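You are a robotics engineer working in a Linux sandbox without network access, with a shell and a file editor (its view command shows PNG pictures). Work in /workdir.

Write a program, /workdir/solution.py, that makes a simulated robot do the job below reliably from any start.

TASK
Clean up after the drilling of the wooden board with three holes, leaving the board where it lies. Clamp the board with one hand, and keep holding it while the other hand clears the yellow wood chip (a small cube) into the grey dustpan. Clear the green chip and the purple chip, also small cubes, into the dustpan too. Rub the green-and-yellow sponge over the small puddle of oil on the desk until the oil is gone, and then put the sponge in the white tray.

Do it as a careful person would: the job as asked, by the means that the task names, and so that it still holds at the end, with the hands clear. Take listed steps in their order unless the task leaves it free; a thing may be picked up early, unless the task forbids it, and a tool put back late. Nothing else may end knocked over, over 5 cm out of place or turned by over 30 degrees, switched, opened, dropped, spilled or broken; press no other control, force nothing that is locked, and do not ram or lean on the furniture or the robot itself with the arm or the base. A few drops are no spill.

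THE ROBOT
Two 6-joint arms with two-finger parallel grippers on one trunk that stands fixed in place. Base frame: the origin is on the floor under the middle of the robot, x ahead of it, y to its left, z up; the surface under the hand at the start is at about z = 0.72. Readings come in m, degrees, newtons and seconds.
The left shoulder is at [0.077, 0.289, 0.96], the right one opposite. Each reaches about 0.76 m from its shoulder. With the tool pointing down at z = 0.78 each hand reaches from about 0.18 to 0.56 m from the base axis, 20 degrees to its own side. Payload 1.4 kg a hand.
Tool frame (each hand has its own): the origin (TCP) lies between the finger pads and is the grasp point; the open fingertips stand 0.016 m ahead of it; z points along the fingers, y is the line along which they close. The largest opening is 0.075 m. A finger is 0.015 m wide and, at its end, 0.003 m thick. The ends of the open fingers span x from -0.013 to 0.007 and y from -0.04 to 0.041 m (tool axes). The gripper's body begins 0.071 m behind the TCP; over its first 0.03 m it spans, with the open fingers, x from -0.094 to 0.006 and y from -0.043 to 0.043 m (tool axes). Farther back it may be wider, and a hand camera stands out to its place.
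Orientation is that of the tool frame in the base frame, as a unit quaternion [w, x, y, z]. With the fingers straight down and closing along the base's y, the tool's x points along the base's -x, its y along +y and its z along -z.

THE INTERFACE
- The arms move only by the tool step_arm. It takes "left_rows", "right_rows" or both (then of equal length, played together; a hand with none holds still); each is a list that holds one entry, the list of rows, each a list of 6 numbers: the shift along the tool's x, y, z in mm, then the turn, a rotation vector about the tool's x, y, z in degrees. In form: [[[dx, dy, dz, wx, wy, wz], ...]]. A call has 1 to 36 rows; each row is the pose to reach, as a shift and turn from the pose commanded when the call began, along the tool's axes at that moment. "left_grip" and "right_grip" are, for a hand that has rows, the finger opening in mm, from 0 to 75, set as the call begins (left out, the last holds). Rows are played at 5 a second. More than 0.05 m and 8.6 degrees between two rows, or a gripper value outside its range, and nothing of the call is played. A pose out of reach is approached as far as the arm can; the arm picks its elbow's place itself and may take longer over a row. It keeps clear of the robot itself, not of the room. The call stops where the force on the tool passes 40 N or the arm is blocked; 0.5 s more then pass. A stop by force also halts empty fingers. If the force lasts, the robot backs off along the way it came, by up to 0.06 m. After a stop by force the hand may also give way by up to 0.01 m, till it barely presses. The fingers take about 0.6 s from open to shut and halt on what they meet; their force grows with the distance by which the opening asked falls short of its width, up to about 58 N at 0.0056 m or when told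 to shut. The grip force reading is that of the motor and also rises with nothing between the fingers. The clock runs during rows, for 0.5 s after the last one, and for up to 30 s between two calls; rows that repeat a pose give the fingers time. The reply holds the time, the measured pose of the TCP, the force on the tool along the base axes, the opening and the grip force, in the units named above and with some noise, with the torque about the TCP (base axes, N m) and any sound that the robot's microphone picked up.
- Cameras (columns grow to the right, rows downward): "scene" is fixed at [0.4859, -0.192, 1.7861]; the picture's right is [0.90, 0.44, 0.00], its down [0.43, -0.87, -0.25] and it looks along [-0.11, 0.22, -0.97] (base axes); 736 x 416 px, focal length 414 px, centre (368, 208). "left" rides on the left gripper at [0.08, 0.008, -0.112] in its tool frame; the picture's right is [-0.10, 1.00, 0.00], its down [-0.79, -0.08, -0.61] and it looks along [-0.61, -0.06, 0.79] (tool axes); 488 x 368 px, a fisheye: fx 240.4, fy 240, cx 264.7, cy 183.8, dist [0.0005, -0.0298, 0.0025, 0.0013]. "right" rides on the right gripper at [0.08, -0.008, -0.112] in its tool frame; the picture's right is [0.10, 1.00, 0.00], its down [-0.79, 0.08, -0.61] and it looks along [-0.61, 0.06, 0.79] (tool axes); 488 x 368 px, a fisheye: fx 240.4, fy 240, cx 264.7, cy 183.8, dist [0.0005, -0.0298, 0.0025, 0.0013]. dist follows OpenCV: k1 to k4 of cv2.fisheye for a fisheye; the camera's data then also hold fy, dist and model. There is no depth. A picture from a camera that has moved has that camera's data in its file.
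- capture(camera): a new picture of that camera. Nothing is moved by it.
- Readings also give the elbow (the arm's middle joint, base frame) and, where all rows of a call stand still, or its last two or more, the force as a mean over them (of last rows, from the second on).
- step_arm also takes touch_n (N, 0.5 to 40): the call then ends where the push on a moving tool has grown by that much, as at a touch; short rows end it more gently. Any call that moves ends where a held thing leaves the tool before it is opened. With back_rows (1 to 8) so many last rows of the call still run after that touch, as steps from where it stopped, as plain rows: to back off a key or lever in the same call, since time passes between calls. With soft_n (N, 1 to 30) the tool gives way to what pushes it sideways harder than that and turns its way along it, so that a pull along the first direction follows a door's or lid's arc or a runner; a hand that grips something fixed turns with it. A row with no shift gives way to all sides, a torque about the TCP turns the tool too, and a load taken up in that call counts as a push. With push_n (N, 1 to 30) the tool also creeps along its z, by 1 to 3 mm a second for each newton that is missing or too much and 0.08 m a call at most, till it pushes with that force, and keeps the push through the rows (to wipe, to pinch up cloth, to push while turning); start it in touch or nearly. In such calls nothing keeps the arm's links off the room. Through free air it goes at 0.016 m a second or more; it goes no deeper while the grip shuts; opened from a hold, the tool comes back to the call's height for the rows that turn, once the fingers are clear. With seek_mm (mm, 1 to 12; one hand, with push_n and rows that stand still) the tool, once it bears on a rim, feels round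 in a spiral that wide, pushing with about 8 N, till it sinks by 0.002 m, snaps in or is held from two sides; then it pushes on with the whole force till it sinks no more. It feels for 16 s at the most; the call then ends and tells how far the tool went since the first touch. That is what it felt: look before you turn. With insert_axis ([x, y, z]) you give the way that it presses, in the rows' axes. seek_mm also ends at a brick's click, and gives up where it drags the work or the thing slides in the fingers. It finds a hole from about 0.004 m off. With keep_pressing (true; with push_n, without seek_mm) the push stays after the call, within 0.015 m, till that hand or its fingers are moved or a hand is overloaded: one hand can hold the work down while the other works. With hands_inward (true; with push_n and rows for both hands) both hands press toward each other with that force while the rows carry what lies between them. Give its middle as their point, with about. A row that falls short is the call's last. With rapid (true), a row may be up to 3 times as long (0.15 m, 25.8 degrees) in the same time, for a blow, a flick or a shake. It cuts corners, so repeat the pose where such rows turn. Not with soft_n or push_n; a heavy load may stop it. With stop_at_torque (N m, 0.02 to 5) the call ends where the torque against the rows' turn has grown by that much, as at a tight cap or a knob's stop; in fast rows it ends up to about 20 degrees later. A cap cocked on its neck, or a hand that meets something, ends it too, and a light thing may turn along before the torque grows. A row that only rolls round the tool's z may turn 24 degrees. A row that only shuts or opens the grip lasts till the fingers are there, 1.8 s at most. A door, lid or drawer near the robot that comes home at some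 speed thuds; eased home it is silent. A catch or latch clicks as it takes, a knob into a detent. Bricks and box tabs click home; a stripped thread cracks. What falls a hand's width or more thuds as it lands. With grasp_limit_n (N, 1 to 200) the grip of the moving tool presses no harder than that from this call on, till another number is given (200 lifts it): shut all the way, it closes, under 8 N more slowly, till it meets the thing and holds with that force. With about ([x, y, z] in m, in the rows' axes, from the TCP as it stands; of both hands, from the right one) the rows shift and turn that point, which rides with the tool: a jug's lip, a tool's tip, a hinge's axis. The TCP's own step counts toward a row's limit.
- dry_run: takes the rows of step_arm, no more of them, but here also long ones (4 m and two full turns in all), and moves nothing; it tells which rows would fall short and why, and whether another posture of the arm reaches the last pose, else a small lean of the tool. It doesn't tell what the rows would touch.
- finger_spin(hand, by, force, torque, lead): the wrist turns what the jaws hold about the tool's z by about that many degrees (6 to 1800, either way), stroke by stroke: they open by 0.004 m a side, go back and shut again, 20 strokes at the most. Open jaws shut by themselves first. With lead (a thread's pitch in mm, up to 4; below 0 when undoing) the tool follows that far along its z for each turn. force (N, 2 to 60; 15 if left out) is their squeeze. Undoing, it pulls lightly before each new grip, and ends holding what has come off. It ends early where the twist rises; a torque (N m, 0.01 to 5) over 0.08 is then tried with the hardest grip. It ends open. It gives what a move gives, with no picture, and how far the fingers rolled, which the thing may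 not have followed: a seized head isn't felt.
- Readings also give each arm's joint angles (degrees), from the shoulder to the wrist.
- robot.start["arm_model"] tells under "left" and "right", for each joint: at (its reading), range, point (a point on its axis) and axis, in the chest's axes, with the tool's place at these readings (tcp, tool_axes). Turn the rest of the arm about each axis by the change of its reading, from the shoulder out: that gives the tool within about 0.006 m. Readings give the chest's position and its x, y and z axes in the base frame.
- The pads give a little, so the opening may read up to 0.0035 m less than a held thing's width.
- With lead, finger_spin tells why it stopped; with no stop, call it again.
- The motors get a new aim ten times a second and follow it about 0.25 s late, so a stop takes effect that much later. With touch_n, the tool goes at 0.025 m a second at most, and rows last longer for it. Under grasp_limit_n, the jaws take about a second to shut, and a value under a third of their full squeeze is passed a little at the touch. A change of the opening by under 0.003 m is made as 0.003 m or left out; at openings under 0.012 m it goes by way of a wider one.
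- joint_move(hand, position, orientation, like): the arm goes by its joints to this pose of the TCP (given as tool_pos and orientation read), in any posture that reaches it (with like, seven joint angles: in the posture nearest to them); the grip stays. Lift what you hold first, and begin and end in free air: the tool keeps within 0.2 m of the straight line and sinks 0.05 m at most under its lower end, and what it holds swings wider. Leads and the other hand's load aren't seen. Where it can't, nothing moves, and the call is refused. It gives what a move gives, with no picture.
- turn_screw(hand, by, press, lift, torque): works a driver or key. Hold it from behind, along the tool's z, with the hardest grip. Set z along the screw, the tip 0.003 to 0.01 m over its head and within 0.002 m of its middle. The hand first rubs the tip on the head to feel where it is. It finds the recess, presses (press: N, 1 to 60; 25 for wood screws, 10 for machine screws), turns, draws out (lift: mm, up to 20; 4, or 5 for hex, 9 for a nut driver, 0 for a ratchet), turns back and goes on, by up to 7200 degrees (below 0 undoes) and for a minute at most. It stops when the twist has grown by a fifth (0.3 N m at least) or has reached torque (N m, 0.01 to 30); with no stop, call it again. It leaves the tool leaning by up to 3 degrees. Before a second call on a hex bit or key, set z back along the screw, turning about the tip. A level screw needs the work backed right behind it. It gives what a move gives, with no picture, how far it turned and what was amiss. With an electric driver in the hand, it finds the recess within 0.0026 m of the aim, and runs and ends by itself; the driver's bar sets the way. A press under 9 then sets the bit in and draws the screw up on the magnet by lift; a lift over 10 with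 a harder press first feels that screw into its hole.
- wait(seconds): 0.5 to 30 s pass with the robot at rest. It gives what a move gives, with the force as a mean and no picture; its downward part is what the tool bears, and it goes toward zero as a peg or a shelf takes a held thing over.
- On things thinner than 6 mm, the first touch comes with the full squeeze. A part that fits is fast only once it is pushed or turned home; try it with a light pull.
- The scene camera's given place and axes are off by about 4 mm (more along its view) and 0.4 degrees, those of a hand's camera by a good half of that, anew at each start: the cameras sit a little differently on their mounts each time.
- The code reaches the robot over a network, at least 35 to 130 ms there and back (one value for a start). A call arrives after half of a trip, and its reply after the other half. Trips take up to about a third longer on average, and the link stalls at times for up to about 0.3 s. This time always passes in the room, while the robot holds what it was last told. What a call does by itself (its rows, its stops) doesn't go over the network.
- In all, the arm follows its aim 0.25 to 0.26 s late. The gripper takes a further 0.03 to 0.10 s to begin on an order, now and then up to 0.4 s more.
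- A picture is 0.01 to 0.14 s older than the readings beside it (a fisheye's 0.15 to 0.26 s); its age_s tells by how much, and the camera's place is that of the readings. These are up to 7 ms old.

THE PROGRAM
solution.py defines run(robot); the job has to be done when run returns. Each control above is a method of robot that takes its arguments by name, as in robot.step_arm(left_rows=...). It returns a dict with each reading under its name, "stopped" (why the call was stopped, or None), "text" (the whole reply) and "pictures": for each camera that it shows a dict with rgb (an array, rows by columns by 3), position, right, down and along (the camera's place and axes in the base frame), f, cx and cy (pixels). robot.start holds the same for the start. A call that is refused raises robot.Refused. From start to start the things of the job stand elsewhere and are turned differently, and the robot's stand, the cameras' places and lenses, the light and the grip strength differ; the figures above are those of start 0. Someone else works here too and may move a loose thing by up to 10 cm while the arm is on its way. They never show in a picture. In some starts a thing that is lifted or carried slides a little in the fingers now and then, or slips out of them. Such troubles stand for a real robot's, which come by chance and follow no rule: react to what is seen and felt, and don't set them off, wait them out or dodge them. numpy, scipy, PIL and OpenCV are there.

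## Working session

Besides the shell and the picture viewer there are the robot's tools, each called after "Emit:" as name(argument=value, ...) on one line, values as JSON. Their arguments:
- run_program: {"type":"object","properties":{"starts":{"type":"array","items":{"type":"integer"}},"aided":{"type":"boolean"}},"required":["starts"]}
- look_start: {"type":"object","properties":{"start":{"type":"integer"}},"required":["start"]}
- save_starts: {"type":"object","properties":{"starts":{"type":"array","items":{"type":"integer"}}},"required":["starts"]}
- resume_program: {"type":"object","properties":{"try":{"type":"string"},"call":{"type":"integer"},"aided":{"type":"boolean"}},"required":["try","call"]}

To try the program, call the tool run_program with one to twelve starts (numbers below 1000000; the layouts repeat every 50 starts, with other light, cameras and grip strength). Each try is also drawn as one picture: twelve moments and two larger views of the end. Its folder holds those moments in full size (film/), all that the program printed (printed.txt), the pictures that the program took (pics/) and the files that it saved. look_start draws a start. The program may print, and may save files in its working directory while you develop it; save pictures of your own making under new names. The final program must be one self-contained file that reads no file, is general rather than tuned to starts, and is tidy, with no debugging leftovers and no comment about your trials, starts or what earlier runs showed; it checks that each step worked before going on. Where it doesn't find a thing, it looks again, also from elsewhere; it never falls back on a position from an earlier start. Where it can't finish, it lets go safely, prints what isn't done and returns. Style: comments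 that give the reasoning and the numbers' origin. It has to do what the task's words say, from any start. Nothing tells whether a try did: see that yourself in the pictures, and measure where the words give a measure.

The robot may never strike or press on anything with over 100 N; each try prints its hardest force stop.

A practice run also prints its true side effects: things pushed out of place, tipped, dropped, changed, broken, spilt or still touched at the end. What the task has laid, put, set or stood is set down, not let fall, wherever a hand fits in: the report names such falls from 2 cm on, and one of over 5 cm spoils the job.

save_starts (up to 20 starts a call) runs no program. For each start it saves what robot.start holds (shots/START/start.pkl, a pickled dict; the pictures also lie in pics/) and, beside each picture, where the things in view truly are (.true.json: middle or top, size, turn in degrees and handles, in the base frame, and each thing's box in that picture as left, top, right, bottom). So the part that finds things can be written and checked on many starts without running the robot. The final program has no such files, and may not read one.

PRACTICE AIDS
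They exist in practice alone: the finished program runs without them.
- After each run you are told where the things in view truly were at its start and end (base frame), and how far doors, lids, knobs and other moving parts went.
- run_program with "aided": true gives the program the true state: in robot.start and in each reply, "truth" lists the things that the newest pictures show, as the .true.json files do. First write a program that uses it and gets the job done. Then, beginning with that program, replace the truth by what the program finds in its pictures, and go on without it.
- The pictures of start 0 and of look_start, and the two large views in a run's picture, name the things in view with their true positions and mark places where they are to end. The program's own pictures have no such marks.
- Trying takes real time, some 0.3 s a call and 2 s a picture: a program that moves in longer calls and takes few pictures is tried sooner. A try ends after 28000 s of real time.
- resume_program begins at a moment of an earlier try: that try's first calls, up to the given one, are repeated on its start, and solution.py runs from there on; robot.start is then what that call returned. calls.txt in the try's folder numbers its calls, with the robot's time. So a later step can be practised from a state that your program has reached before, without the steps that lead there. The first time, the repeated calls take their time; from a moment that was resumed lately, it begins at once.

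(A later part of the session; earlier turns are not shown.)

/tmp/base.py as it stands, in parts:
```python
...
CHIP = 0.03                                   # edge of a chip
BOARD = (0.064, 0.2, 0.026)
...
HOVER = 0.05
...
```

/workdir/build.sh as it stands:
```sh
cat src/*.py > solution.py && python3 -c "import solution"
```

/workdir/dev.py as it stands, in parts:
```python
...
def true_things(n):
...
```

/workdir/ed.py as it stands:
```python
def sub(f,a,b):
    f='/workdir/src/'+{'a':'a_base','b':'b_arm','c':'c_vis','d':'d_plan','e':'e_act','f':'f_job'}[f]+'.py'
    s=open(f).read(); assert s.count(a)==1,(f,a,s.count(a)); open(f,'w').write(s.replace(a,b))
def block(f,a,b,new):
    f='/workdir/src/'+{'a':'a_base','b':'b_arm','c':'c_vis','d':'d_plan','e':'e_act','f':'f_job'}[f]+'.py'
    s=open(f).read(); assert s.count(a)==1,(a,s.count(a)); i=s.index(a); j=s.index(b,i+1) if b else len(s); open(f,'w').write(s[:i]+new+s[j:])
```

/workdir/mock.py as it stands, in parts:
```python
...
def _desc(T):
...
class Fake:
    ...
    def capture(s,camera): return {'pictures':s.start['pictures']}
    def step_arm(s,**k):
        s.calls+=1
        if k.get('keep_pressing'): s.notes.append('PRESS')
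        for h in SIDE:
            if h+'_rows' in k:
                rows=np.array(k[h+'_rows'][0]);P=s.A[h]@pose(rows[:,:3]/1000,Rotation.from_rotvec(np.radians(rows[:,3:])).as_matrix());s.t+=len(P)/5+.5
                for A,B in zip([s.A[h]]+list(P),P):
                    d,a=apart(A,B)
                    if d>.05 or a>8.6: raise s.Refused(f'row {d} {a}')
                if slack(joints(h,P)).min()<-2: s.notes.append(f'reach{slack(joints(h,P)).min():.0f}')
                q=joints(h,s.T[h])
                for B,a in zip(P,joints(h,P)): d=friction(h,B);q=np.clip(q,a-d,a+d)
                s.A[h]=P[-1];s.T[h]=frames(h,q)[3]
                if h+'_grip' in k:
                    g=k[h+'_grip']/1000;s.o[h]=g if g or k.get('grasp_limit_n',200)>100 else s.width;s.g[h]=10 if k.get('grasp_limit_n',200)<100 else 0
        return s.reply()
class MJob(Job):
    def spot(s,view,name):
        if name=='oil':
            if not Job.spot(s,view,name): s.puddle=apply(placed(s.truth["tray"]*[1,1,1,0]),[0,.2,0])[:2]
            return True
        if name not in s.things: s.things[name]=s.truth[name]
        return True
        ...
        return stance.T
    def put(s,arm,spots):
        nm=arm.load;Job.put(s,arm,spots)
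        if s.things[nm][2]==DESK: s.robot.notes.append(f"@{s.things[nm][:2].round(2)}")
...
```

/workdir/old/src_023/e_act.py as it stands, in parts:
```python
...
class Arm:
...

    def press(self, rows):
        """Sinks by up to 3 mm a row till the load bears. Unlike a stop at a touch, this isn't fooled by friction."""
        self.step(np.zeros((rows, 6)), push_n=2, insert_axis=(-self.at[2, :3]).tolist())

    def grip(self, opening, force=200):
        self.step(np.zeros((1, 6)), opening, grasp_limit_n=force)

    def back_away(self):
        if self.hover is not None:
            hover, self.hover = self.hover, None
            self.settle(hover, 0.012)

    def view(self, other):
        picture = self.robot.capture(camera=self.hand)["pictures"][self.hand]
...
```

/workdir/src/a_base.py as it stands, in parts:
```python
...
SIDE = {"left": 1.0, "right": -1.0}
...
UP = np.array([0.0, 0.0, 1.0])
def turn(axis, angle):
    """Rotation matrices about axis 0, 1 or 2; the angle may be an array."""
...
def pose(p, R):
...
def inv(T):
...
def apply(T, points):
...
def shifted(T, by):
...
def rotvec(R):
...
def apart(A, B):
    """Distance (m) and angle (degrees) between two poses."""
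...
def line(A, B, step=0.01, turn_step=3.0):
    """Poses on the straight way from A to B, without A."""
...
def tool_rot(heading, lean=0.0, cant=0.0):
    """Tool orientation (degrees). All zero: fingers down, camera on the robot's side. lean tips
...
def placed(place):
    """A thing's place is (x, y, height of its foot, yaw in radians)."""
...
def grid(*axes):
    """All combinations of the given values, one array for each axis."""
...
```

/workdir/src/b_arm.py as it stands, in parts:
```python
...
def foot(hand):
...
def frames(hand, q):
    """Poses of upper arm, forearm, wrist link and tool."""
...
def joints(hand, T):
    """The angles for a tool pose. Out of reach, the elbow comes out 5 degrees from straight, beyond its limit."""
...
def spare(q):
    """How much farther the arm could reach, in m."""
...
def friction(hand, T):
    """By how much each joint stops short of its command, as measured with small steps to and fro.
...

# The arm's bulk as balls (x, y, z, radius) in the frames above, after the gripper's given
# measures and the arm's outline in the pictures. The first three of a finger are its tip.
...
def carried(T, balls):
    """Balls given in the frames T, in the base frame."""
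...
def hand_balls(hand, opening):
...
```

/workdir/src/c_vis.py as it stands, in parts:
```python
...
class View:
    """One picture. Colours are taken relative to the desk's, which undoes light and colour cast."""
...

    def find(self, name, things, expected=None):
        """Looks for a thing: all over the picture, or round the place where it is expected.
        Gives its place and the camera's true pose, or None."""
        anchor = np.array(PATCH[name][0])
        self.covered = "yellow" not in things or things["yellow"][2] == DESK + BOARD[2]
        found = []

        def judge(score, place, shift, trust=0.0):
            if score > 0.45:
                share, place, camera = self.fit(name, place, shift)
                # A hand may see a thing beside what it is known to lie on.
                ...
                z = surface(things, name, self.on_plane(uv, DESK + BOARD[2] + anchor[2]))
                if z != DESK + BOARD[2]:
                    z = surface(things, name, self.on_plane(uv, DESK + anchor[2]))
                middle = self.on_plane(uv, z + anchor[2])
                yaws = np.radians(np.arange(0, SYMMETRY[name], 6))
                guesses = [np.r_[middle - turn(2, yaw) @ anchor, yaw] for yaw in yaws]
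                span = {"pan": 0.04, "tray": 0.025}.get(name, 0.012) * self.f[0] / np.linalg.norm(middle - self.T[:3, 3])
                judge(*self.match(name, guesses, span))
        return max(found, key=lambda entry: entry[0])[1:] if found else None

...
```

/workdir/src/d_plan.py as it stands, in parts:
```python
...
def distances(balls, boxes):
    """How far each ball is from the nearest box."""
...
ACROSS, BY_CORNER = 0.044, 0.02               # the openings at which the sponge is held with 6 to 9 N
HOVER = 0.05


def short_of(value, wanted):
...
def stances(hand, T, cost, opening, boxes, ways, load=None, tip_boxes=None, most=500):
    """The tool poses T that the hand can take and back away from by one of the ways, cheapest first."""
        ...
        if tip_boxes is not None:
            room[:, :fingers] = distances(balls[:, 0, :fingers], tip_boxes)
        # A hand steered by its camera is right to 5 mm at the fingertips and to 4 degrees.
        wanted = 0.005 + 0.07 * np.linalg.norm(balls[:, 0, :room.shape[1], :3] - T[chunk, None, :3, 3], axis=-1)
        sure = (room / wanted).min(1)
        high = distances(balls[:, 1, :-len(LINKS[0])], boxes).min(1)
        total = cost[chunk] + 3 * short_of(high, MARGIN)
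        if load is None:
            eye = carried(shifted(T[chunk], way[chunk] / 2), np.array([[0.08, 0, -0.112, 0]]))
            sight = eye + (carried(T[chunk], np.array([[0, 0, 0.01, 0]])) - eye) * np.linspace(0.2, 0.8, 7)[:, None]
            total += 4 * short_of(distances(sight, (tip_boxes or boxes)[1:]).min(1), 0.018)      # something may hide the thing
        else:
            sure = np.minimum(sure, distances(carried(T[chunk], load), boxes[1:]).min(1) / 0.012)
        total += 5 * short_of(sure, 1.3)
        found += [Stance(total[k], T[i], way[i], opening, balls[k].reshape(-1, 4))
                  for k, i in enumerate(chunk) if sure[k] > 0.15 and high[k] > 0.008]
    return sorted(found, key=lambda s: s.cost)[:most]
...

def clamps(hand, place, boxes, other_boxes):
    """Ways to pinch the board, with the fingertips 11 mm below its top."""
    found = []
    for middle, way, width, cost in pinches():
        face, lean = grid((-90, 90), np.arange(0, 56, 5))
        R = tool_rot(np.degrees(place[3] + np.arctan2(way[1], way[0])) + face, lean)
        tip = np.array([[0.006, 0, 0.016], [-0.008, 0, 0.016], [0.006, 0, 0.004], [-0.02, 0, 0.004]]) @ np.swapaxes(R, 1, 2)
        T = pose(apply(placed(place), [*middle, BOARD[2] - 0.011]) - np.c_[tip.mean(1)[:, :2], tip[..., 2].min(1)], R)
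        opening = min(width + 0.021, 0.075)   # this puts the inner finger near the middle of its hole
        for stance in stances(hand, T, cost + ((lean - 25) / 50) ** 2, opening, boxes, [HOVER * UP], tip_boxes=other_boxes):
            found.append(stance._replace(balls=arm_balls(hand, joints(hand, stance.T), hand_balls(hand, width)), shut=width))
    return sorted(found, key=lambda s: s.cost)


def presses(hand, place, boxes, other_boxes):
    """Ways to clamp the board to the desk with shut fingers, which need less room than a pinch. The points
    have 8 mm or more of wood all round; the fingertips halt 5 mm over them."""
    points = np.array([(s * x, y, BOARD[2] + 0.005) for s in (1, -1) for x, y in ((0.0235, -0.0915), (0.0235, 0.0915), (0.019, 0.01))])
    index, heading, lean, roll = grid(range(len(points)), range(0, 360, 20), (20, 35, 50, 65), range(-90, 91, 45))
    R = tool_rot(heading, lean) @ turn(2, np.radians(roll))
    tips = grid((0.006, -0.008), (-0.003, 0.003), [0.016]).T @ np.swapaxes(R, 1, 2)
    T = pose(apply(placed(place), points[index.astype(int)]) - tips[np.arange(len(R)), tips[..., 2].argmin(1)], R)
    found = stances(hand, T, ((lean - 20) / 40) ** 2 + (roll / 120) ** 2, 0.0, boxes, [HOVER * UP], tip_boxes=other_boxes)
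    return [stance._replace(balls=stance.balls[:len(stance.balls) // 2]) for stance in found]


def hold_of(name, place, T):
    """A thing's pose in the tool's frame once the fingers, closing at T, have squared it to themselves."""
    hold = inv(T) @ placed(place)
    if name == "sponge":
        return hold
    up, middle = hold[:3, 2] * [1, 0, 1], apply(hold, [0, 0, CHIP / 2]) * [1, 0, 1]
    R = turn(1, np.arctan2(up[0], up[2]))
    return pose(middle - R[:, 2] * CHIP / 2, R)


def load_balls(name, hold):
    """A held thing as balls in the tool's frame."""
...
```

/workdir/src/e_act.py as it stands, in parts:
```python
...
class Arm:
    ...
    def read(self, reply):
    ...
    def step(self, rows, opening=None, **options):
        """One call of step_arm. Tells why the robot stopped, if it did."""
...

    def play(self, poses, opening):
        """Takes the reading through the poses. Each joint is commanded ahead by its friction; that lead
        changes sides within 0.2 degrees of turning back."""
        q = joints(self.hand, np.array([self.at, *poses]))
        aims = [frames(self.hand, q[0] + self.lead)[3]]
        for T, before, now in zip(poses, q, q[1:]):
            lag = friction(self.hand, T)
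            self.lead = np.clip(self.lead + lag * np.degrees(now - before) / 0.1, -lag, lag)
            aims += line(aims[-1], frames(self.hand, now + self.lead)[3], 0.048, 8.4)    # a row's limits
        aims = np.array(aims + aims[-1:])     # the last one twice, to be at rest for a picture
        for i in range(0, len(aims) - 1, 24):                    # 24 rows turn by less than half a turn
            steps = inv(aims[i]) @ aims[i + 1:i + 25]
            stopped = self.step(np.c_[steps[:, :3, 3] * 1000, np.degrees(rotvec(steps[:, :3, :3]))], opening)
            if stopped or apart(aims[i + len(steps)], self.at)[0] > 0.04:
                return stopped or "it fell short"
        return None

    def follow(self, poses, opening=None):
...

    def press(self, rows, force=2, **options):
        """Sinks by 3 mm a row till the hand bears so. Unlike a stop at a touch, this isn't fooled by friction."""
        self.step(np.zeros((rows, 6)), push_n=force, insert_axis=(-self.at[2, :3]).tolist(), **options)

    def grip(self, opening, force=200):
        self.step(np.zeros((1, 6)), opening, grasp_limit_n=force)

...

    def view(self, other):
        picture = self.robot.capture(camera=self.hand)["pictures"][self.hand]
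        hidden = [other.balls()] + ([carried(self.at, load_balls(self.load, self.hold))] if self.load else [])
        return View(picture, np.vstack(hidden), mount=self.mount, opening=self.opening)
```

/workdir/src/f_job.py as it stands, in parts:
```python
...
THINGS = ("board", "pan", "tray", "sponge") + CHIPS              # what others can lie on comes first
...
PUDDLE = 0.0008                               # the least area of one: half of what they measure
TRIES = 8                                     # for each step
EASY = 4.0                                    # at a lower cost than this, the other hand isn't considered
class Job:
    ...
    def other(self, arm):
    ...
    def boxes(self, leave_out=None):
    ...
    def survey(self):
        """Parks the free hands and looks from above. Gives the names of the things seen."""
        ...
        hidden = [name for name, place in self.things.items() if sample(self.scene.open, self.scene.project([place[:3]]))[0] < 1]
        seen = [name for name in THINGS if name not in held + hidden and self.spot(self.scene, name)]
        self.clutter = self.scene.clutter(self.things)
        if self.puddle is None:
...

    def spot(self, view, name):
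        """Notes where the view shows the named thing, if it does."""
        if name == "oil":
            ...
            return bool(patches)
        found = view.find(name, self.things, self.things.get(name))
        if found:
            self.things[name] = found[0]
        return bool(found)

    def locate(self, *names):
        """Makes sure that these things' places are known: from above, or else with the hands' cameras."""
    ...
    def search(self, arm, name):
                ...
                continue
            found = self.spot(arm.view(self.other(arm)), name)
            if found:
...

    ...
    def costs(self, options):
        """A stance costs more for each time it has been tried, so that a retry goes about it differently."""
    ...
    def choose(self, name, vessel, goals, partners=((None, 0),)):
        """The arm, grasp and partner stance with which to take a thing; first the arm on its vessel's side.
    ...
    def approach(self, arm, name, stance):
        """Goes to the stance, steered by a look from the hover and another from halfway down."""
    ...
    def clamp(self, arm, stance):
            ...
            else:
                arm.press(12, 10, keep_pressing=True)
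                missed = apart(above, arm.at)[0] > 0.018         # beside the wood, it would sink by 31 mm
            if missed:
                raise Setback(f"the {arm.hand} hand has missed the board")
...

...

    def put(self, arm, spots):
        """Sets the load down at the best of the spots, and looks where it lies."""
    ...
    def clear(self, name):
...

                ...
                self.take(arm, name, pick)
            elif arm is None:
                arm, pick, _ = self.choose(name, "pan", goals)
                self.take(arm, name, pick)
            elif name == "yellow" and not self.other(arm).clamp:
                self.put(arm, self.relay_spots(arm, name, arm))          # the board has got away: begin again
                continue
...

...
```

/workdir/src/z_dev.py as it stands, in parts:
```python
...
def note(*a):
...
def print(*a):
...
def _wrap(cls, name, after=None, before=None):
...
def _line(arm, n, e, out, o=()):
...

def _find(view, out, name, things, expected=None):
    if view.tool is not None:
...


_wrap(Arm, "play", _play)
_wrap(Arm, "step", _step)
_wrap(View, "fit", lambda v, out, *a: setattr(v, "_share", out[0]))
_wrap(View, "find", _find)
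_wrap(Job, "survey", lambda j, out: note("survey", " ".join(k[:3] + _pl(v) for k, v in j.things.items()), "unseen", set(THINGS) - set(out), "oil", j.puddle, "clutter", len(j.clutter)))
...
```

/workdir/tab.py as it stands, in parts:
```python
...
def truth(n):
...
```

View /workdir/v/a.png

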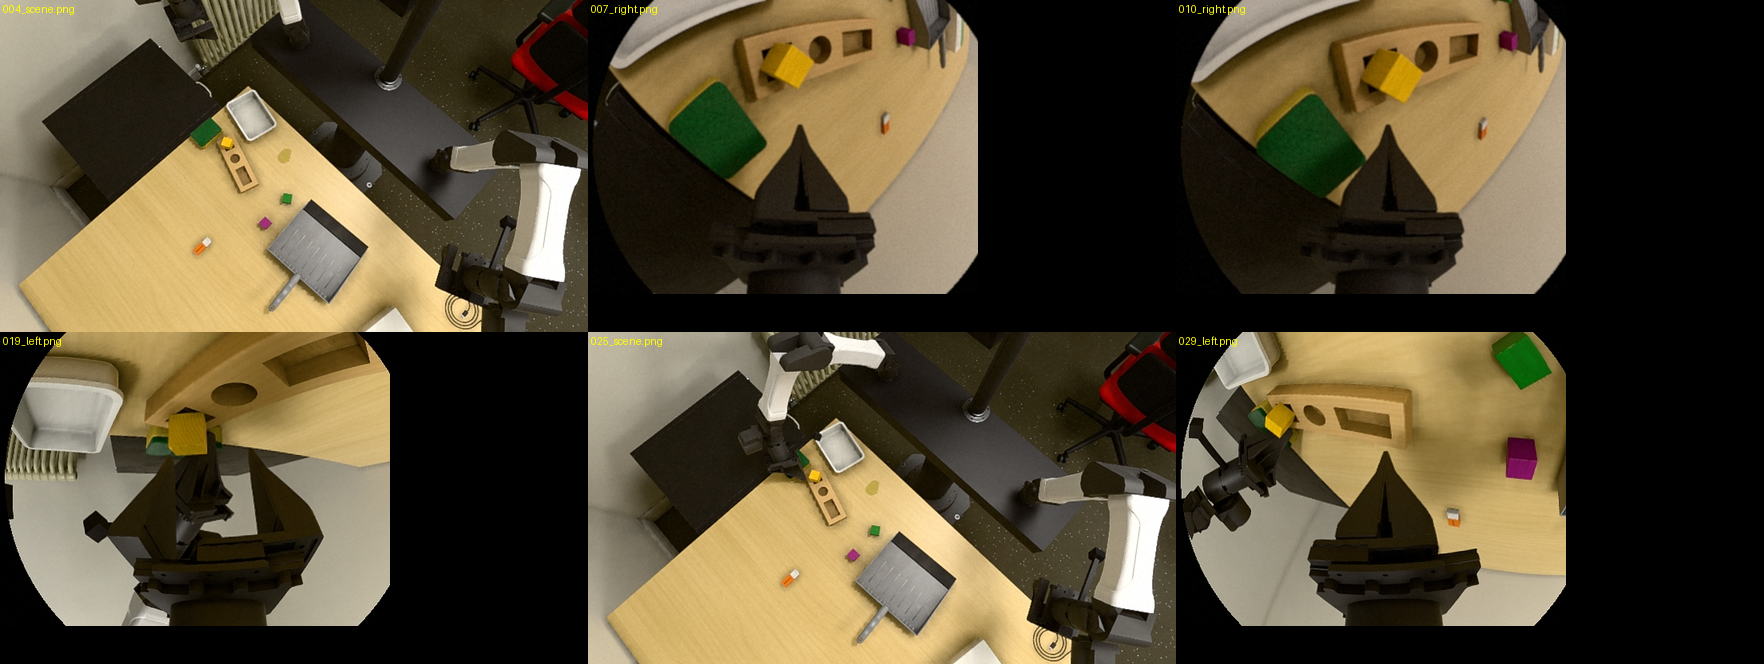

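```bash
cd /workdir; grep -v "^  \[.* n[0-9]* at" runs/023_start122/log.txt | grep -v capture | cut -c1-170 | head -32; echo; grep -v "^  \[.* n[0-9]* at" runs/023_start125/log.txt | cut -c1-170 | head -22
cat > t44.py <<'EOF'
import re,sys
for f in ('a_base','b_arm','c_vis'): exec(open(f'src/{f}.py').read())
exec(open('dev.py').read())
for f in sorted(glob.glob('runs/*/log.txt')):
    n=int(re.search(r'start(\d+)',f).group(1));th=true_things(n);out=[]
    S=[l for l in open(f) if l.startswith('survey')]
    if not S: continue
    prev={k[:3]:v[:2] for k,v in th.items()}
    for i,l in enumerate(S):
        cur={m[0]:np.array([float(m[1]),float(m[2])]) for m in re.findall(r'(\w{3})\(([-\d.]+) ([-\d.]+)',l)}
        d={k:cur[k]-prev[k] for k in cur if k in prev}
        if not d: continue
        med=np.median(list(d.values()),0)
        for k,v in d.items():
            if np.linalg.norm(v-med)>0.015 and np.linalg.norm(cur[k]-cur.get('pan' if k!='spo' else 'tra',[9,9]))>0.1 or k in('pan','tra') and np.linalg.norm(v-med)>0.015: out.append(f'{i}:{k}{((v-med)*1000).round()}')
        prev.update(cur)
    if out: print(f[5:-8],*out[:8])
EOF
python3 t44.py
```

```text
survey boa(0.614 -0.122 0.720 103) pan(0.597 0.278 0.720 181) tra(0.384 -0.288 0.720 54) spo(0.667 -0.293 0.720 76) yel(0.681 -0.108 0.746 60) gre(0.452 -0.005 0.720 44) 
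plan left yellow 14.7 0.2s pick 10.3 [ 0.663 -0.097  0.768] h-30 l65 c0 partner 0.8 [ 0.525 -0.153  0.75 ] h+103 l50 c0 gap 30
plan left yellow 11.8 0.8s pick 10.3 [ 0.663 -0.097  0.768] h-30 l65 c0 partner 0.3 [ 0.526 -0.167  0.768] h-39 l28 c24 gap 69
sight board [6.6 7.4 0. ] 1.3 dz 6.6 tilt [ 0.6 -3.7] share 0.77
sight board [ 3.3 -2.3  0. ] 1.2 dz -2.3 tilt [ 0.  -0.7] share 0.88
arrived board
plan left yellow 16.1 0.1s pick 11.3 [ 0.671 -0.093  0.768] h-30 l65 c0 partner 0.0 [ 0.536 -0.15   0.746] h+102 l50 c1 gap 28
sight yellow [ -5.7 -17.5   0. ] -5.9 dz -15.3 tilt [ 1.1 -0.5] share 0.99
sight yellow [ 2.5 -1.5  0. ] -7.4 dz -1.4 tilt [0.3 0. ] share 0.98
## Setback: as the left hand sees the yellow, it can't get there this way
survey boa(0.619 -0.134 0.720 103) pan(0.602 0.266 0.720 181) tra(0.389 -0.299 0.720 54) spo(0.672 -0.305 0.720 76) yel(0.689 -0.125 0.746 55) gre(0.458 -0.016 0.720 44) 
plan left yellow inf 0.0s None None
plan left yellow inf 0.0s None None
plan right yellow 31.9 4.4s pick 1.2 [ 0.684 -0.131  0.763] h+55 l55 c0 partner 6.4 [ 0.526 -0.144  0.75 ] h-77 l50 c0 gap 40
plan right yellow 28.5 5.2s pick 1.2 [ 0.682 -0.134  0.765] h+55 l55 c0 partner 2.0 [ 0.604 -0.103  0.76 ] h+30 l0 c-65 gap 26
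sight board [-9.7  7.7  0. ] -3.5 dz -13.3 tilt [2.1 1.6] share 1.00
sight board [0.  2.3 0. ] 0.0 dz 0.5 tilt [0.3 0. ] share 1.00
arrived board
plan right yellow 30.2 3.3s pick 2.8 [ 0.672 -0.129  0.77 ] h+55 l50 c0 partner 0.0 [ 0.606 -0.099  0.764] h+15 l31 c-72 gap 17
sight yellow [14.5  6.6  0. ] 0.9 dz 21.1 tilt [ 2.5 -3.3] share 1.00
sight yellow [ 5.  -2.3  0. ] 0.3 dz -1.7 tilt [-0.1 -0.9] share 0.89
## Setback: as the right hand sees the yellow, it can't get there this way
survey boa(0.627 -0.122 0.720 103) pan(0.610 0.278 0.720 182) tra(0.397 -0.288 0.720 54) spo(0.680 -0.293 0.720 76) yel(0.697 -0.116 0.746 54) gre(0.466 -0.005 0.720 43) 
plan left yellow inf 0.0s None None
plan left yellow inf 0.0s None None
plan right yellow 24.4 1.8s pick 1.6 [ 0.69  -0.126  0.765] h+54 l55 c0 partner 0.0 [ 0.604 -0.103  0.76 ] h+30 l0 c-65 gap 23
plan right yellow 24.4 2.4s pick 1.6 [ 0.69  -0.126  0.765] h+54 l55 c0 partner 0.0 [ 0.604 -0.103  0.76 ] h+30 l0 c-65 gap 23
plan right yellow 24.4 1.3s pick 1.6 [ 0.69  -0.126  0.765] h+54 l55 c0 partner 0.0 [ 0.609 -0.102  0.762] h+11 l42 c-74 gap 23
sight yellow [0.6 5.6 0. ] 1.2 dz 20.8 tilt [ 2.1 -3.5] share 0.99
sight yellow [3.4 2.1 0. ] 7.8 dz -0.8 tilt [ 0.  -0.5] share 0.83
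arrived yellow
put right yellow

  [3] capture scene
survey boa(0.640 -0.169 0.720 276) pan(0.583 0.156 0.720 -1) tra(0.411 -0.287 0.720 100) spo(0.646 -0.323 0.720 78) yel(0.571 -0.176 0.746 51) gre(0.395 -0.018 0.720 19) 
plan left yellow 20.7 0.3s pick 11.7 [ 0.568 -0.155  0.767] h-84 l65 c10 partner 3.1 [ 0.695 -0.188  0.751] h+6 l40 c0 gap 18
plan left yellow 4.2 1.0s pick 1.4 [ 0.562 -0.169  0.765] h-39 l55 c0 partner 1.6 [ 0.647 -0.198  0.764] h+37 l63 c40 gap 49
  [6] capture right
sight board [-39.4   6.3   0. ] 9.9 dz 7.6 tilt [ 1.4 -1.3] share 0.60
  [9] capture right
sight board [ 5.4 12.2  0. ] -31.4 dz 1.9 tilt [ 2.  -0.5] share 0.67
## Setback: the board has been moved
  [14] capture scene
survey boa(0.631 -0.164 0.720 276) pan(0.574 0.161 0.720 -1) tra(0.402 -0.283 0.720 100) spo(0.638 -0.318 0.720 78) yel(0.563 -0.172 0.746 50) gre(0.386 -0.013 0.720 20) 
plan left yellow 16.6 0.2s pick 8.8 [ 0.554 -0.154  0.771] h-70 l55 c10 partner 2.2 [ 0.687 -0.183  0.751] h+6 l40 c0 gap 17
plan left yellow 3.2 1.2s pick 1.1 [ 0.554 -0.164  0.765] h-40 l55 c0 partner 1.2 [ 0.641 -0.19   0.766] h+27 l45 c33 gap 53
  [16] capture right
sight board [26.  12.5  0. ] -2.9 dz 11.2 tilt [ 0.9 -5.8] share 1.00
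## Setback: as the right hand sees the board, it can't get there this way
  [19] capture scene
survey boa(0.652 -0.155 0.720 276) pan(0.595 0.171 0.720 -1) tra(0.423 -0.273 0.720 99) spo(0.659 -0.308 0.720 77) yel(0.583 -0.162 0.746 50) gre(0.407 -0.003 0.720 20) p
plan left yellow inf 0.2s None None
plan left yellow 4.9 0.9s pick 1.4 [ 0.574 -0.154  0.765] h-40 l55 c0 partner 1.6 [ 0.66  -0.184  0.764] h+37 l63 c40 gap 49
  [22] capture right
sight board [7.3 4.6 0. ] -2.2 dz 11.5 tilt [ 0.1 -6.5] share 1.00
014_start22 1:spo[-68.  21.]
015_start16 3:pur[-266.   86.]
017_start12 3:pur[-334.  116.]
017_start22 7:spo[-160.  312.]
017_start3 1:yel[-175.  122.]
017_start30 1:yel[-172.   26.] 6:boa[-176.   11.] 7:pur[-244.  242.] 10:spo[-69. 210.] 11:spo[  28. -122.] 12:spo[-31. 151.] 14:spo[-141.  199.] 16:spo[ 173. -320.]
021_start12 3:pur[-329.  118.]
021_start13 3:pur[-381.   41.]
021_start22 1:yel[-328.  114.] 5:spo[-149.  308.]
021_start30 1:yel[-176.   21.] 4:pur[-307.  205.] 7:spo[-219.  466.] 8:spo[ 194. -413.] 9:spo[-185.  411.]
021_start35 3:yel[156. 164.]
022_start30 1:yel[-173.   26.] 4:pur[-313.  208.] 7:spo[-208.  475.]
022_start53 1:yel[11. 42.] 2:boa[ 1. 49.] 2:yel[-12.  11.] 14:yel[-83. -21.] 15:boa[-24. 100.] 21:pur[-268.  188.]
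022_start56 7:yel[  36. -105.]
022_start75 1:yel[ 12. -27.] 4:yel[14. 13.] 8:yel[-19. -22.] 9:pur[-278.  112.] 11:spo[-100.  231.]
022_start78 2:pan[-40. -22.] 3:pan[-13.  38.] 4:pan[ 47. -21.] 5:pan[-34. -18.] 6:pan[32. 18.] 9:pur[-277.  152.]
022_start85 1:yel[117.  15.]
022_start89 1:yel[-162.  206.]
022_start94 1:yel[-91. 154.]
023_start103 5:yel[-136.  291.]
023_start106 1:yel[  20. -140.] 2:yel[-19. 144.] 4:boa[-9. 20.] 4:yel[-3. 16.] 8:yel[  1. -57.] 10:yel[17. 62.] 12:boa[12.  9.] 14:yel[-171.  192.]
023_start113 3:pur[-387. -199.]
023_start122 3:yel[-337.  126.] 8:spo[-269.  371.]
023_start125 6:pur[-277.   17.] 8:spo[-257.  331.]
023_start127 1:boa[-17.  -9.] 1:yel[-17.  -6.] 2:boa[-28.  -1.] 2:yel[-26.   4.] 3:boa[-20.   0.] 3:spo[-19.  -9.] 3:yel[-19.   6.] 4:boa[-22.   1.]
023_start130 4:pur[-342.  -26.] 6:spo[-214.  407.]
```

```bash
cd /workdir; cat t26.py; ls runs/023_start125/pics/*.png | head -12; python3 mont.py v/a.png 3 1 $(ls runs/023_start125/pics/*right.png | sed -n '2,4p')
```

```text
"""t26.py run_dir frame name x y z yaw : hand-view fit overlay"""
for f in ('a_base','b_arm','c_vis','d_plan'): exec(open(f'src/{f}.py').read())
exec(open('dev.py').read())
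import sys
def mount_of(hand):
    r=pickle.load(open('shots/0/start.pkl','rb')); return inv(read_pose(r,hand))@camera_pose(r['pictures'][hand])
if __name__=='__main__':
    ims=[]
    name=sys.argv[1];p=np.array([float(a) for a in sys.argv[2:6]]);p[3]=np.radians(p[3]);op=float(sys.argv[6])
    for f in sys.argv[7:]:
        v=View(loadpic(f),(),0,mount_of('left' if 'left' in f else 'right'),op)
        sc,pl,sf=v.match(name,[p+[0,0,0,a] for a in np.radians([-8,-4,0,4,8])],36);sh,pl2,cam=v.fit(name,pl,sf)
        print(f,round(sc,2),round(sh,2),pl-p,pl2-p,np.degrees(rotvec(cam[:3,:3]@v.T[:3,:3].T)))
        ims+=[draw(v,v.T,{name:pl}),draw(v,cam,{name:pl2})]
    mont(ims,'v/a.png',2 if len(ims)<4 else 4,1 if len(ims)<4 else 0.8)
runs/023_start125/pics/000_left.png
runs/023_start125/pics/000_right.png
runs/023_start125/pics/000_scene.png
runs/023_start125/pics/004_scene.png
runs/023_start125/pics/008_right.png
runs/023_start125/pics/011_right.png
runs/023_start125/pics/018_scene.png
runs/023_start125/pics/021_right.png
runs/023_start125/pics/025_scene.png
runs/023_start125/pics/029_right.png
runs/023_start125/pics/032_right.png
runs/023_start125/pics/039_left.png
```

View /workdir/v/a.png

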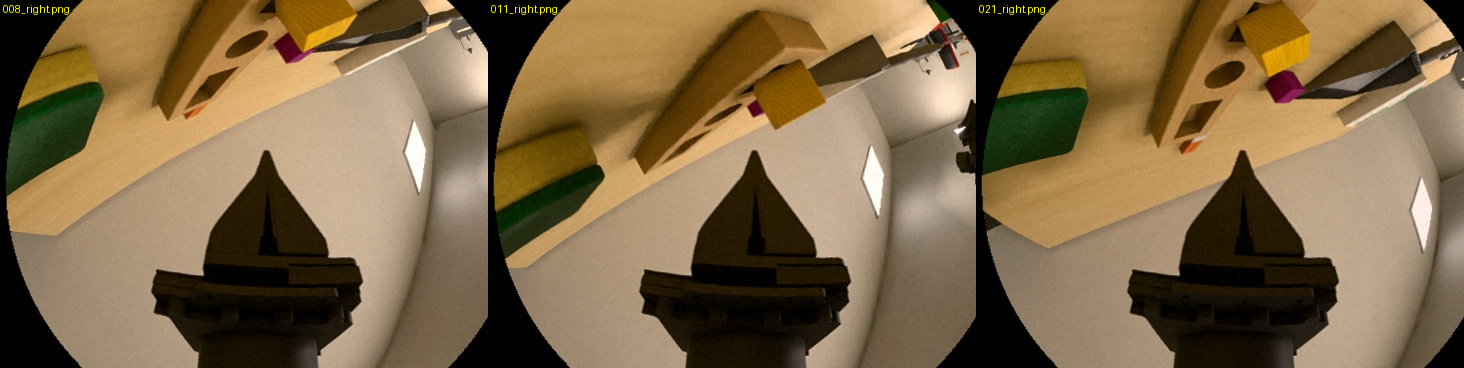

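```bash
cd /workdir; cat > e1.py <<'EOF'
from ed import *
sub('b','''# The arm's bulk as balls''','''def push_lead(hand, q, force):
    """By how much each joint has to be commanded ahead for the TCP to push straight down with this force.
    The stiffnesses (N m per radian) come from the force readings against a known lead."""
    height = frames(hand, q + 1e-4 * np.eye(7, 6))[3][:, 2, 3]
    return force * (height[6] - height[:6]) / 1e-4 / np.array([80, 80, 80, 10, 10, 10])


# The arm's bulk as balls''')
block('d','def presses(','def hold_of(','''def touches(hand, points, boxes, tip_boxes):
    """Ways to bring the shut fingertips 5 mm over one of the points."""
    index, heading, lean, roll = grid(range(len(points)), range(0, 360, 20), (20, 35, 50, 65), range(-90, 91, 45))
    R = tool_rot(heading, lean) @ turn(2, np.radians(roll))
    tips = grid((0.006, -0.008), (-0.003, 0.003), [0.016]).T @ np.swapaxes(R, 1, 2)
    T = pose(points[index.astype(int)] + 0.005 * UP - tips[np.arange(len(R)), tips[..., 2].argmin(1)], R)
    found = stances(hand, T, ((lean - 20) / 50) ** 2 + (roll / 120) ** 2 + low_view(R), 0.0, boxes, [HOVER * UP], tip_boxes=tip_boxes)
    return [stance._replace(balls=stance.balls[:len(stance.balls) // 2]) for stance in found]


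def presses(hand, place, boxes, other_boxes):
    """Ways to clamp the board to the desk, where it has 8 mm or more of wood all round the fingertips."""
    points = [(s * x, y, BOARD[2]) for s in (1, -1) for x, y in ((0.0235, -0.0915), (0.0235, 0.0915), (0.019, 0.01))]
    return touches(hand, apply(placed(place), points), boxes, other_boxes)


def drags(hand, place, boxes):
    """Ways to draw a chip 70 mm nearer by a fingertip on its top, each as cost, stance and shift."""
    found = []
    towards = (foot(hand) - place[:3]) * [1, 1, 0]
    for stance in touches(hand, place[None, :3] + CHIP * UP, boxes, boxes)[:20]:
        balls = np.vstack([carried(stance.T, hand_balls(hand, 0)), load_balls("chip", placed(place))])
        for angle in np.radians([0, -20, 20, -40, 40]):
            shift = turn(2, angle) @ towards * 0.07 / np.linalg.norm(towards)
            room = distances(balls + np.linspace(0.2, 1, 5)[:, None, None] * np.r_[shift, 0], boxes[1:]).min()
            if room > 0.005:
                found.append((stance.cost + angle ** 2 + 4 * short_of(room, 0.03), stance, shift))
    return found


''')
sub('d','''def clamps(hand, place, boxes, other_boxes):''','''def low_view(R):
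    """The cost of a camera so low that it sees the board's holes edge-on."""
    return 4 * short_of(R[:, 2] @ EYE + HOVER / 2, 0.08)


def clamps(hand, place, boxes, other_boxes):''')
sub('d','cost + ((lean - 25) / 50) ** 2, opening','cost + ((lean - 25) / 50) ** 2 + low_view(R), opening')
sub('d','''HOVER = 0.05
''','''HOVER = 0.05
EYE = np.array([0.08, 0, -0.112])             # the camera's place in the tool's frame
''')
sub('d','np.array([[0.08, 0, -0.112, 0]])','np.r_[EYE, 0][None]')
block('e','    def press(self','    def grip(','''    def press(self, rows):
        """Sinks by up to 3 mm a row till the load bears. Unlike a stop at a touch, this isn't fooled by friction."""
        self.step(np.zeros((rows, 6)), push_n=2, insert_axis=(-self.at[2, :3]).tolist())

    def bear_down(self, force):
        """Presses straight down until the next move. A command that just lies deeper won't do for that:
        the wrist is eight times as soft as the arm, and the hand would skid sideways."""
        q = joints(self.hand, self.at)
        aims = q + self.lead + np.linspace(0, 1, 8)[[*range(8), 7, 7], None] * push_lead(self.hand, q, force)
        if not self.run_through(frames(self.hand, aims)[3]):
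            self.lead = aims[-1] - joints(self.hand, self.at)

''')
sub('e','''    def play(self, poses, opening):''','''    def run_through(self, aims, opening=None):
        """Commands these poses, the first of which is the present command."""
        steps = inv(aims[0]) @ aims[1:]
        return self.step(np.c_[steps[:, :3, 3] * 1000, np.degrees(rotvec(steps[:, :3, :3]))], opening)

    def play(self, poses, opening):''')
sub('e','''            steps = inv(aims[i]) @ aims[i + 1:i + 25]
            stopped = self.step(np.c_[steps[:, :3, 3] * 1000, np.degrees(rotvec(steps[:, :3, :3]))], opening)
            if stopped or apart(aims[i + len(steps)], self.at)[0] > 0.04:
''','''            stopped = self.run_through(aims[i:i + 25], opening)
            if stopped or apart(aims[i:i + 25][-1], self.at)[0] > 0.04:
''')
block('e','    def view(self',None,'''    def view(self):
        picture = self.robot.capture(camera=self.hand)["pictures"][self.hand]
        load = carried(self.at, load_balls(self.load, self.hold)) if self.load else ()
        return View(picture, load, mount=self.mount, opening=self.opening)
''')
s=open('src/f_job.py').read().replace('arm.view(self.other(arm))','arm.view()');open('src/f_job.py','w').write(s)
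sub('f','''                arm.press(12, 10, keep_pressing=True)
                missed = apart(above, arm.at)[0] > 0.018         # beside the wood, it would sink by 31 mm
''','''                arm.bear_down(9)
                missed = apart(above, arm.at)[0] > 0.015         # beside the wood, it would sink by 25 mm or more
''')
sub('f','''        seen = [name for name in THINGS if name not in held + hidden and self.spot(self.scene, name)]
''','''        seen = [name for name in THINGS if name not in held and self.spot(self.scene, name, name in hidden)]
''')
sub('f','''    def spot(self, view, name):
        """Notes where the view shows the named thing, if it does."""''','''    def spot(self, view, name, hidden=False):
        """Notes where the view shows the named thing, if it does. If an arm hides its known place, only a plain sight counts."""''')
sub('f','''        found = view.find(name, self.things, self.things.get(name))
        if found:
            self.things[name] = found[0]''','''        found = view.find(name, self.things, least=2.0) if hidden else view.find(name, self.things, self.things.get(name))
        if found:
            self.things[name] = found[0]''')
sub('c','def find(self, name, things, expected=None):','def find(self, name, things, expected=None, least=0.0):')
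sub('c','''        Gives its place and the camera's true pose, or None."""''','''        Gives its place and the camera's true pose, or None. A find rates 2.5 at best, and has to rate least."""''')
sub('c','''        return max(found, key=lambda entry: entry[0])[1:] if found else None''','''        rating, *best = max(found, key=lambda entry: entry[0], default=[-1])
        return best if rating >= least else None''')
sub('f','''    def put(self, arm, spots):''','''    def draw_near(self, name):
        """Drags a far chip nearer: shut and rolled on its side, a hand reaches 45 mm farther than it can grasp."""
        options = [(cost + self.costs([stance])[0], arm, stance, shift) for arm in self.arms
                   for cost, stance, shift in drags(arm.hand, self.things[name], self.boxes(name))]
        if options:
            _, arm, stance, shift = min(options, key=lambda option: option[0])
            self.approach(arm, name, stance)
            on_top = shifted(arm.at, -0.011 * UP)                # 6 mm too deep, which presses with about 2 N
            arm.follow(line(arm.at, on_top, 0.004) + line(on_top, shifted(on_top, shift), 0.005))
            arm.hover = shifted(arm.at, stance.way)
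            del self.things[name]
            self.locate(name)

    def put(self, arm, spots):''')
sub('f','''            elif arm is None:
                arm, pick, _ = self.choose(name, "pan", goals)
''','''            elif arm is None:
                if min(np.linalg.norm((self.things[name][:3] - foot(hand))[:2]) for hand in SIDE) > FAR:
                    self.draw_near(name)
                arm, pick, _ = self.choose(name, "pan", goals)
''')
sub('f','''TRIES = 8 ''','''FAR = 0.675                                   # from an arm's foot; farther off, a chip is only just to be grasped
TRIES = 8 ''')
s=open('src/z_dev.py').read().replace("things, expected=None):","things, expected=None, least=0):")
s=s.replace('''_wrap(Arm, "step", _step)''','''_wrap(Arm, "step", _step)
_wrap(Arm, "bear_down", lambda arm, out, f: _line(arm, 0, "BEAR lead %s" % np.degrees(arm.lead).round(1), None))
_wrap(Job, "draw_near", None, lambda j, name: note("draw", name))''')
open('src/z_dev.py','w').write(s)
s=open('mock.py').read().replace("def spot(s,view,name):","def spot(s,view,name,hidden=False):")
s=s.replace("    def put(s,arm,spots):","""    def draw_near(s,name):
        o=[(c,a.hand,st,sh) for a in s.arms for c,st,sh in drags(a.hand,s.things[name],s.boxes(name))]
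        if o:
            c,h,st,sh=min(o,key=lambda e:e[0]);s.truth[name]=s.truth[name]+[*sh,0];s.robot.notes.append(f"DRAG {h[0]} {c:.1f} {_desc(st.T)} s{1000*spare(joints(h,st.T)):.0f}")
        Job.draw_near(s,name)
    def put(s,arm,spots):""")
s=s.replace("                s.A[h]=P[-1];s.T[h]=frames(h,q)[3]\n","                s.A[h]=P[-1]\n                if sys._getframe(3).f_code.co_name=='bear_down': s.notes.append('PRESS')\n                else: s.T[h]=frames(h,q)[3]\n")
open('mock.py','w').write(s)
EOF
python3 e1.py; sh build.sh; export OMP_NUM_THREADS=1 OPENBLAS_NUM_THREADS=1; timeout 560 python3 mock.py 3 6 12 22 25 13 27 > v/m1.txt 2>&1 & timeout 560 python3 mock.py 2 28 30 33 39 44 43 > v/m2.txt 2>&1; wait; cat v/m1.txt v/m2.txt | cut -c1-300
```

```text
3 l:yel 18.4 h-104 l60 s7 gap19 | l:yel 3.9 h-29 l50 s80 gap36 | PRESS | l:gre 0.7 | l:pur 3.9 h-42 l50 s29 | r:spo 1.2 | ok  6s
6 l:yel 11.3 h-32 l60 s50 gap18 | l:yel 4.1 h-62 l50 s27 gap37 | PRESS | l:gre 0.7 | l:pur 1.4 | r:spo 3.8 h-1 l5 s88 | ok  7s
12 l:yel 13.7 h-84 l60 s23 gap26 | l:yel 5.0 h-84 l60 s23 gap55 | PRESS | Setback: the right arm was stopped: it fell short | l:gre 0.7 | l:pur 5.0 h-32 l50 s14 | r:pur 4.5 h+13 l40 s8 | @[ 0.45 -0.09] | l:pur 1.2 | r:spo 1.2 | ok ['purple'] 8s
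22 l:yel 15.2 h-47 l65 c10 s6 gap32 | l:yel 11.7 h-32 l65 s11 gap63 | l:gre 0.7 | l:pur 4.1 h+19 l50 s21 | r:pur inf | r:spo 5.3 h+32 l35 s35 | l:spo inf | @[ 0.57 -0.  ] | r:spo 1.3 | ok ['sponge'] 3s
25 l:yel inf | l:yel 5.8 h-39 l55 s21 gap49 | PRESS | Setback: the right arm was stopped: it fell short | l:gre 0.7 | l:pur 5.6 h-2 l50 c-10 s10 | r:pur 3.1 h-2 l50 s29 | @[ 0.45 -0.06] | l:pur 0.9 | r:spo 5.3 h+33 l35 s45 | l:spo inf | @[ 0.48 -0.06] | r:spo 1.5 | ok ['purple', 'sponge'] 5s
13 l:yel 2.1 gap47 | l:gre 0.7 | DRAG r 1.2 h+130 l-0 c-50 s21 | l:pur 6.0 h-50 l50 c10 s17 | r:pur 2.2 | r:spo 3.9 h+93 l30 s11 | ok  5s
27 l:yel 13.1 h-46 l45 s82 gap53 | l:yel 2.5 gap46 | PRESS | Setback: the right arm was stopped: it fell short | l:gre 0.7 | DRAG l 1.5 h-130 l0 c50 s20 | l:pur 3.1 h-41 l45 s25 | r:spo 1.4 | ok  3s
2 l:yel 7.9 h-13 l55 s53 gap21 | route0.042! 1s | route0.042! 1s | l:gre 0.9 | l:pur 4.6 h-22 l45 s11 | r:pur 2.6 | @[ 0.3  -0.18] | l:pur 1.3 | r:spo 1.2 | ok ['purple'] 8s
28 l:yel 8.4 h-12 l60 s115 gap24 | route0.042! 1s | route0.042! 1s | l:gre 0.7 | l:pur 4.6 h-43 l45 s10 | r:pur 2.6 | @[0.33 0.24] | l:pur 0.7 | r:spo 1.2 | ok ['purple'] 10s
30 l:yel inf | l:yel 3.6 h-43 l45 s42 gap37 | PRESS | l:gre 1.0 | l:pur inf | r:pur 3.9 h+36 l45 s21 | @[0.42 0.09] | l:pur 1.0 | r:spo 5.4 h-40 l35 s54 | l:spo inf | @[0.42 0.12] | r:spo 1.3 | ok ['purple', 'sponge'] 9s
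33 l:yel 5.5 h-63 l50 s124 gap61 | l:gre 0.9 | l:pur 3.6 h+10 l50 s17 | r:spo 1.3 | ok  2s
39 l:yel inf | l:yel 3.4 h-42 l45 s91 gap37 | PRESS | l:gre 0.7 | DRAG r 0.9 h-70 l0 c50 s40 | l:pur 4.3 h-19 l40 s7 | r:pur 2.9 | @[ 0.33 -0.  ] | l:pur 0.7 | r:spo 1.2 | ok ['purple'] 9s
44 l:yel inf | l:yel 3.5 h-55 l40 s84 gap35 | PRESS | l:gre 0.7 | l:pur 3.7 h-34 l35 s19 | r:spo 1.2 | ok  5s
43 l:yel 2.9 gap57 | l:gre 0.9 | DRAG l 1.1 h-130 l0 c50 s25 | l:pur 1.4 | r:spo 1.2 | ok  3s
```

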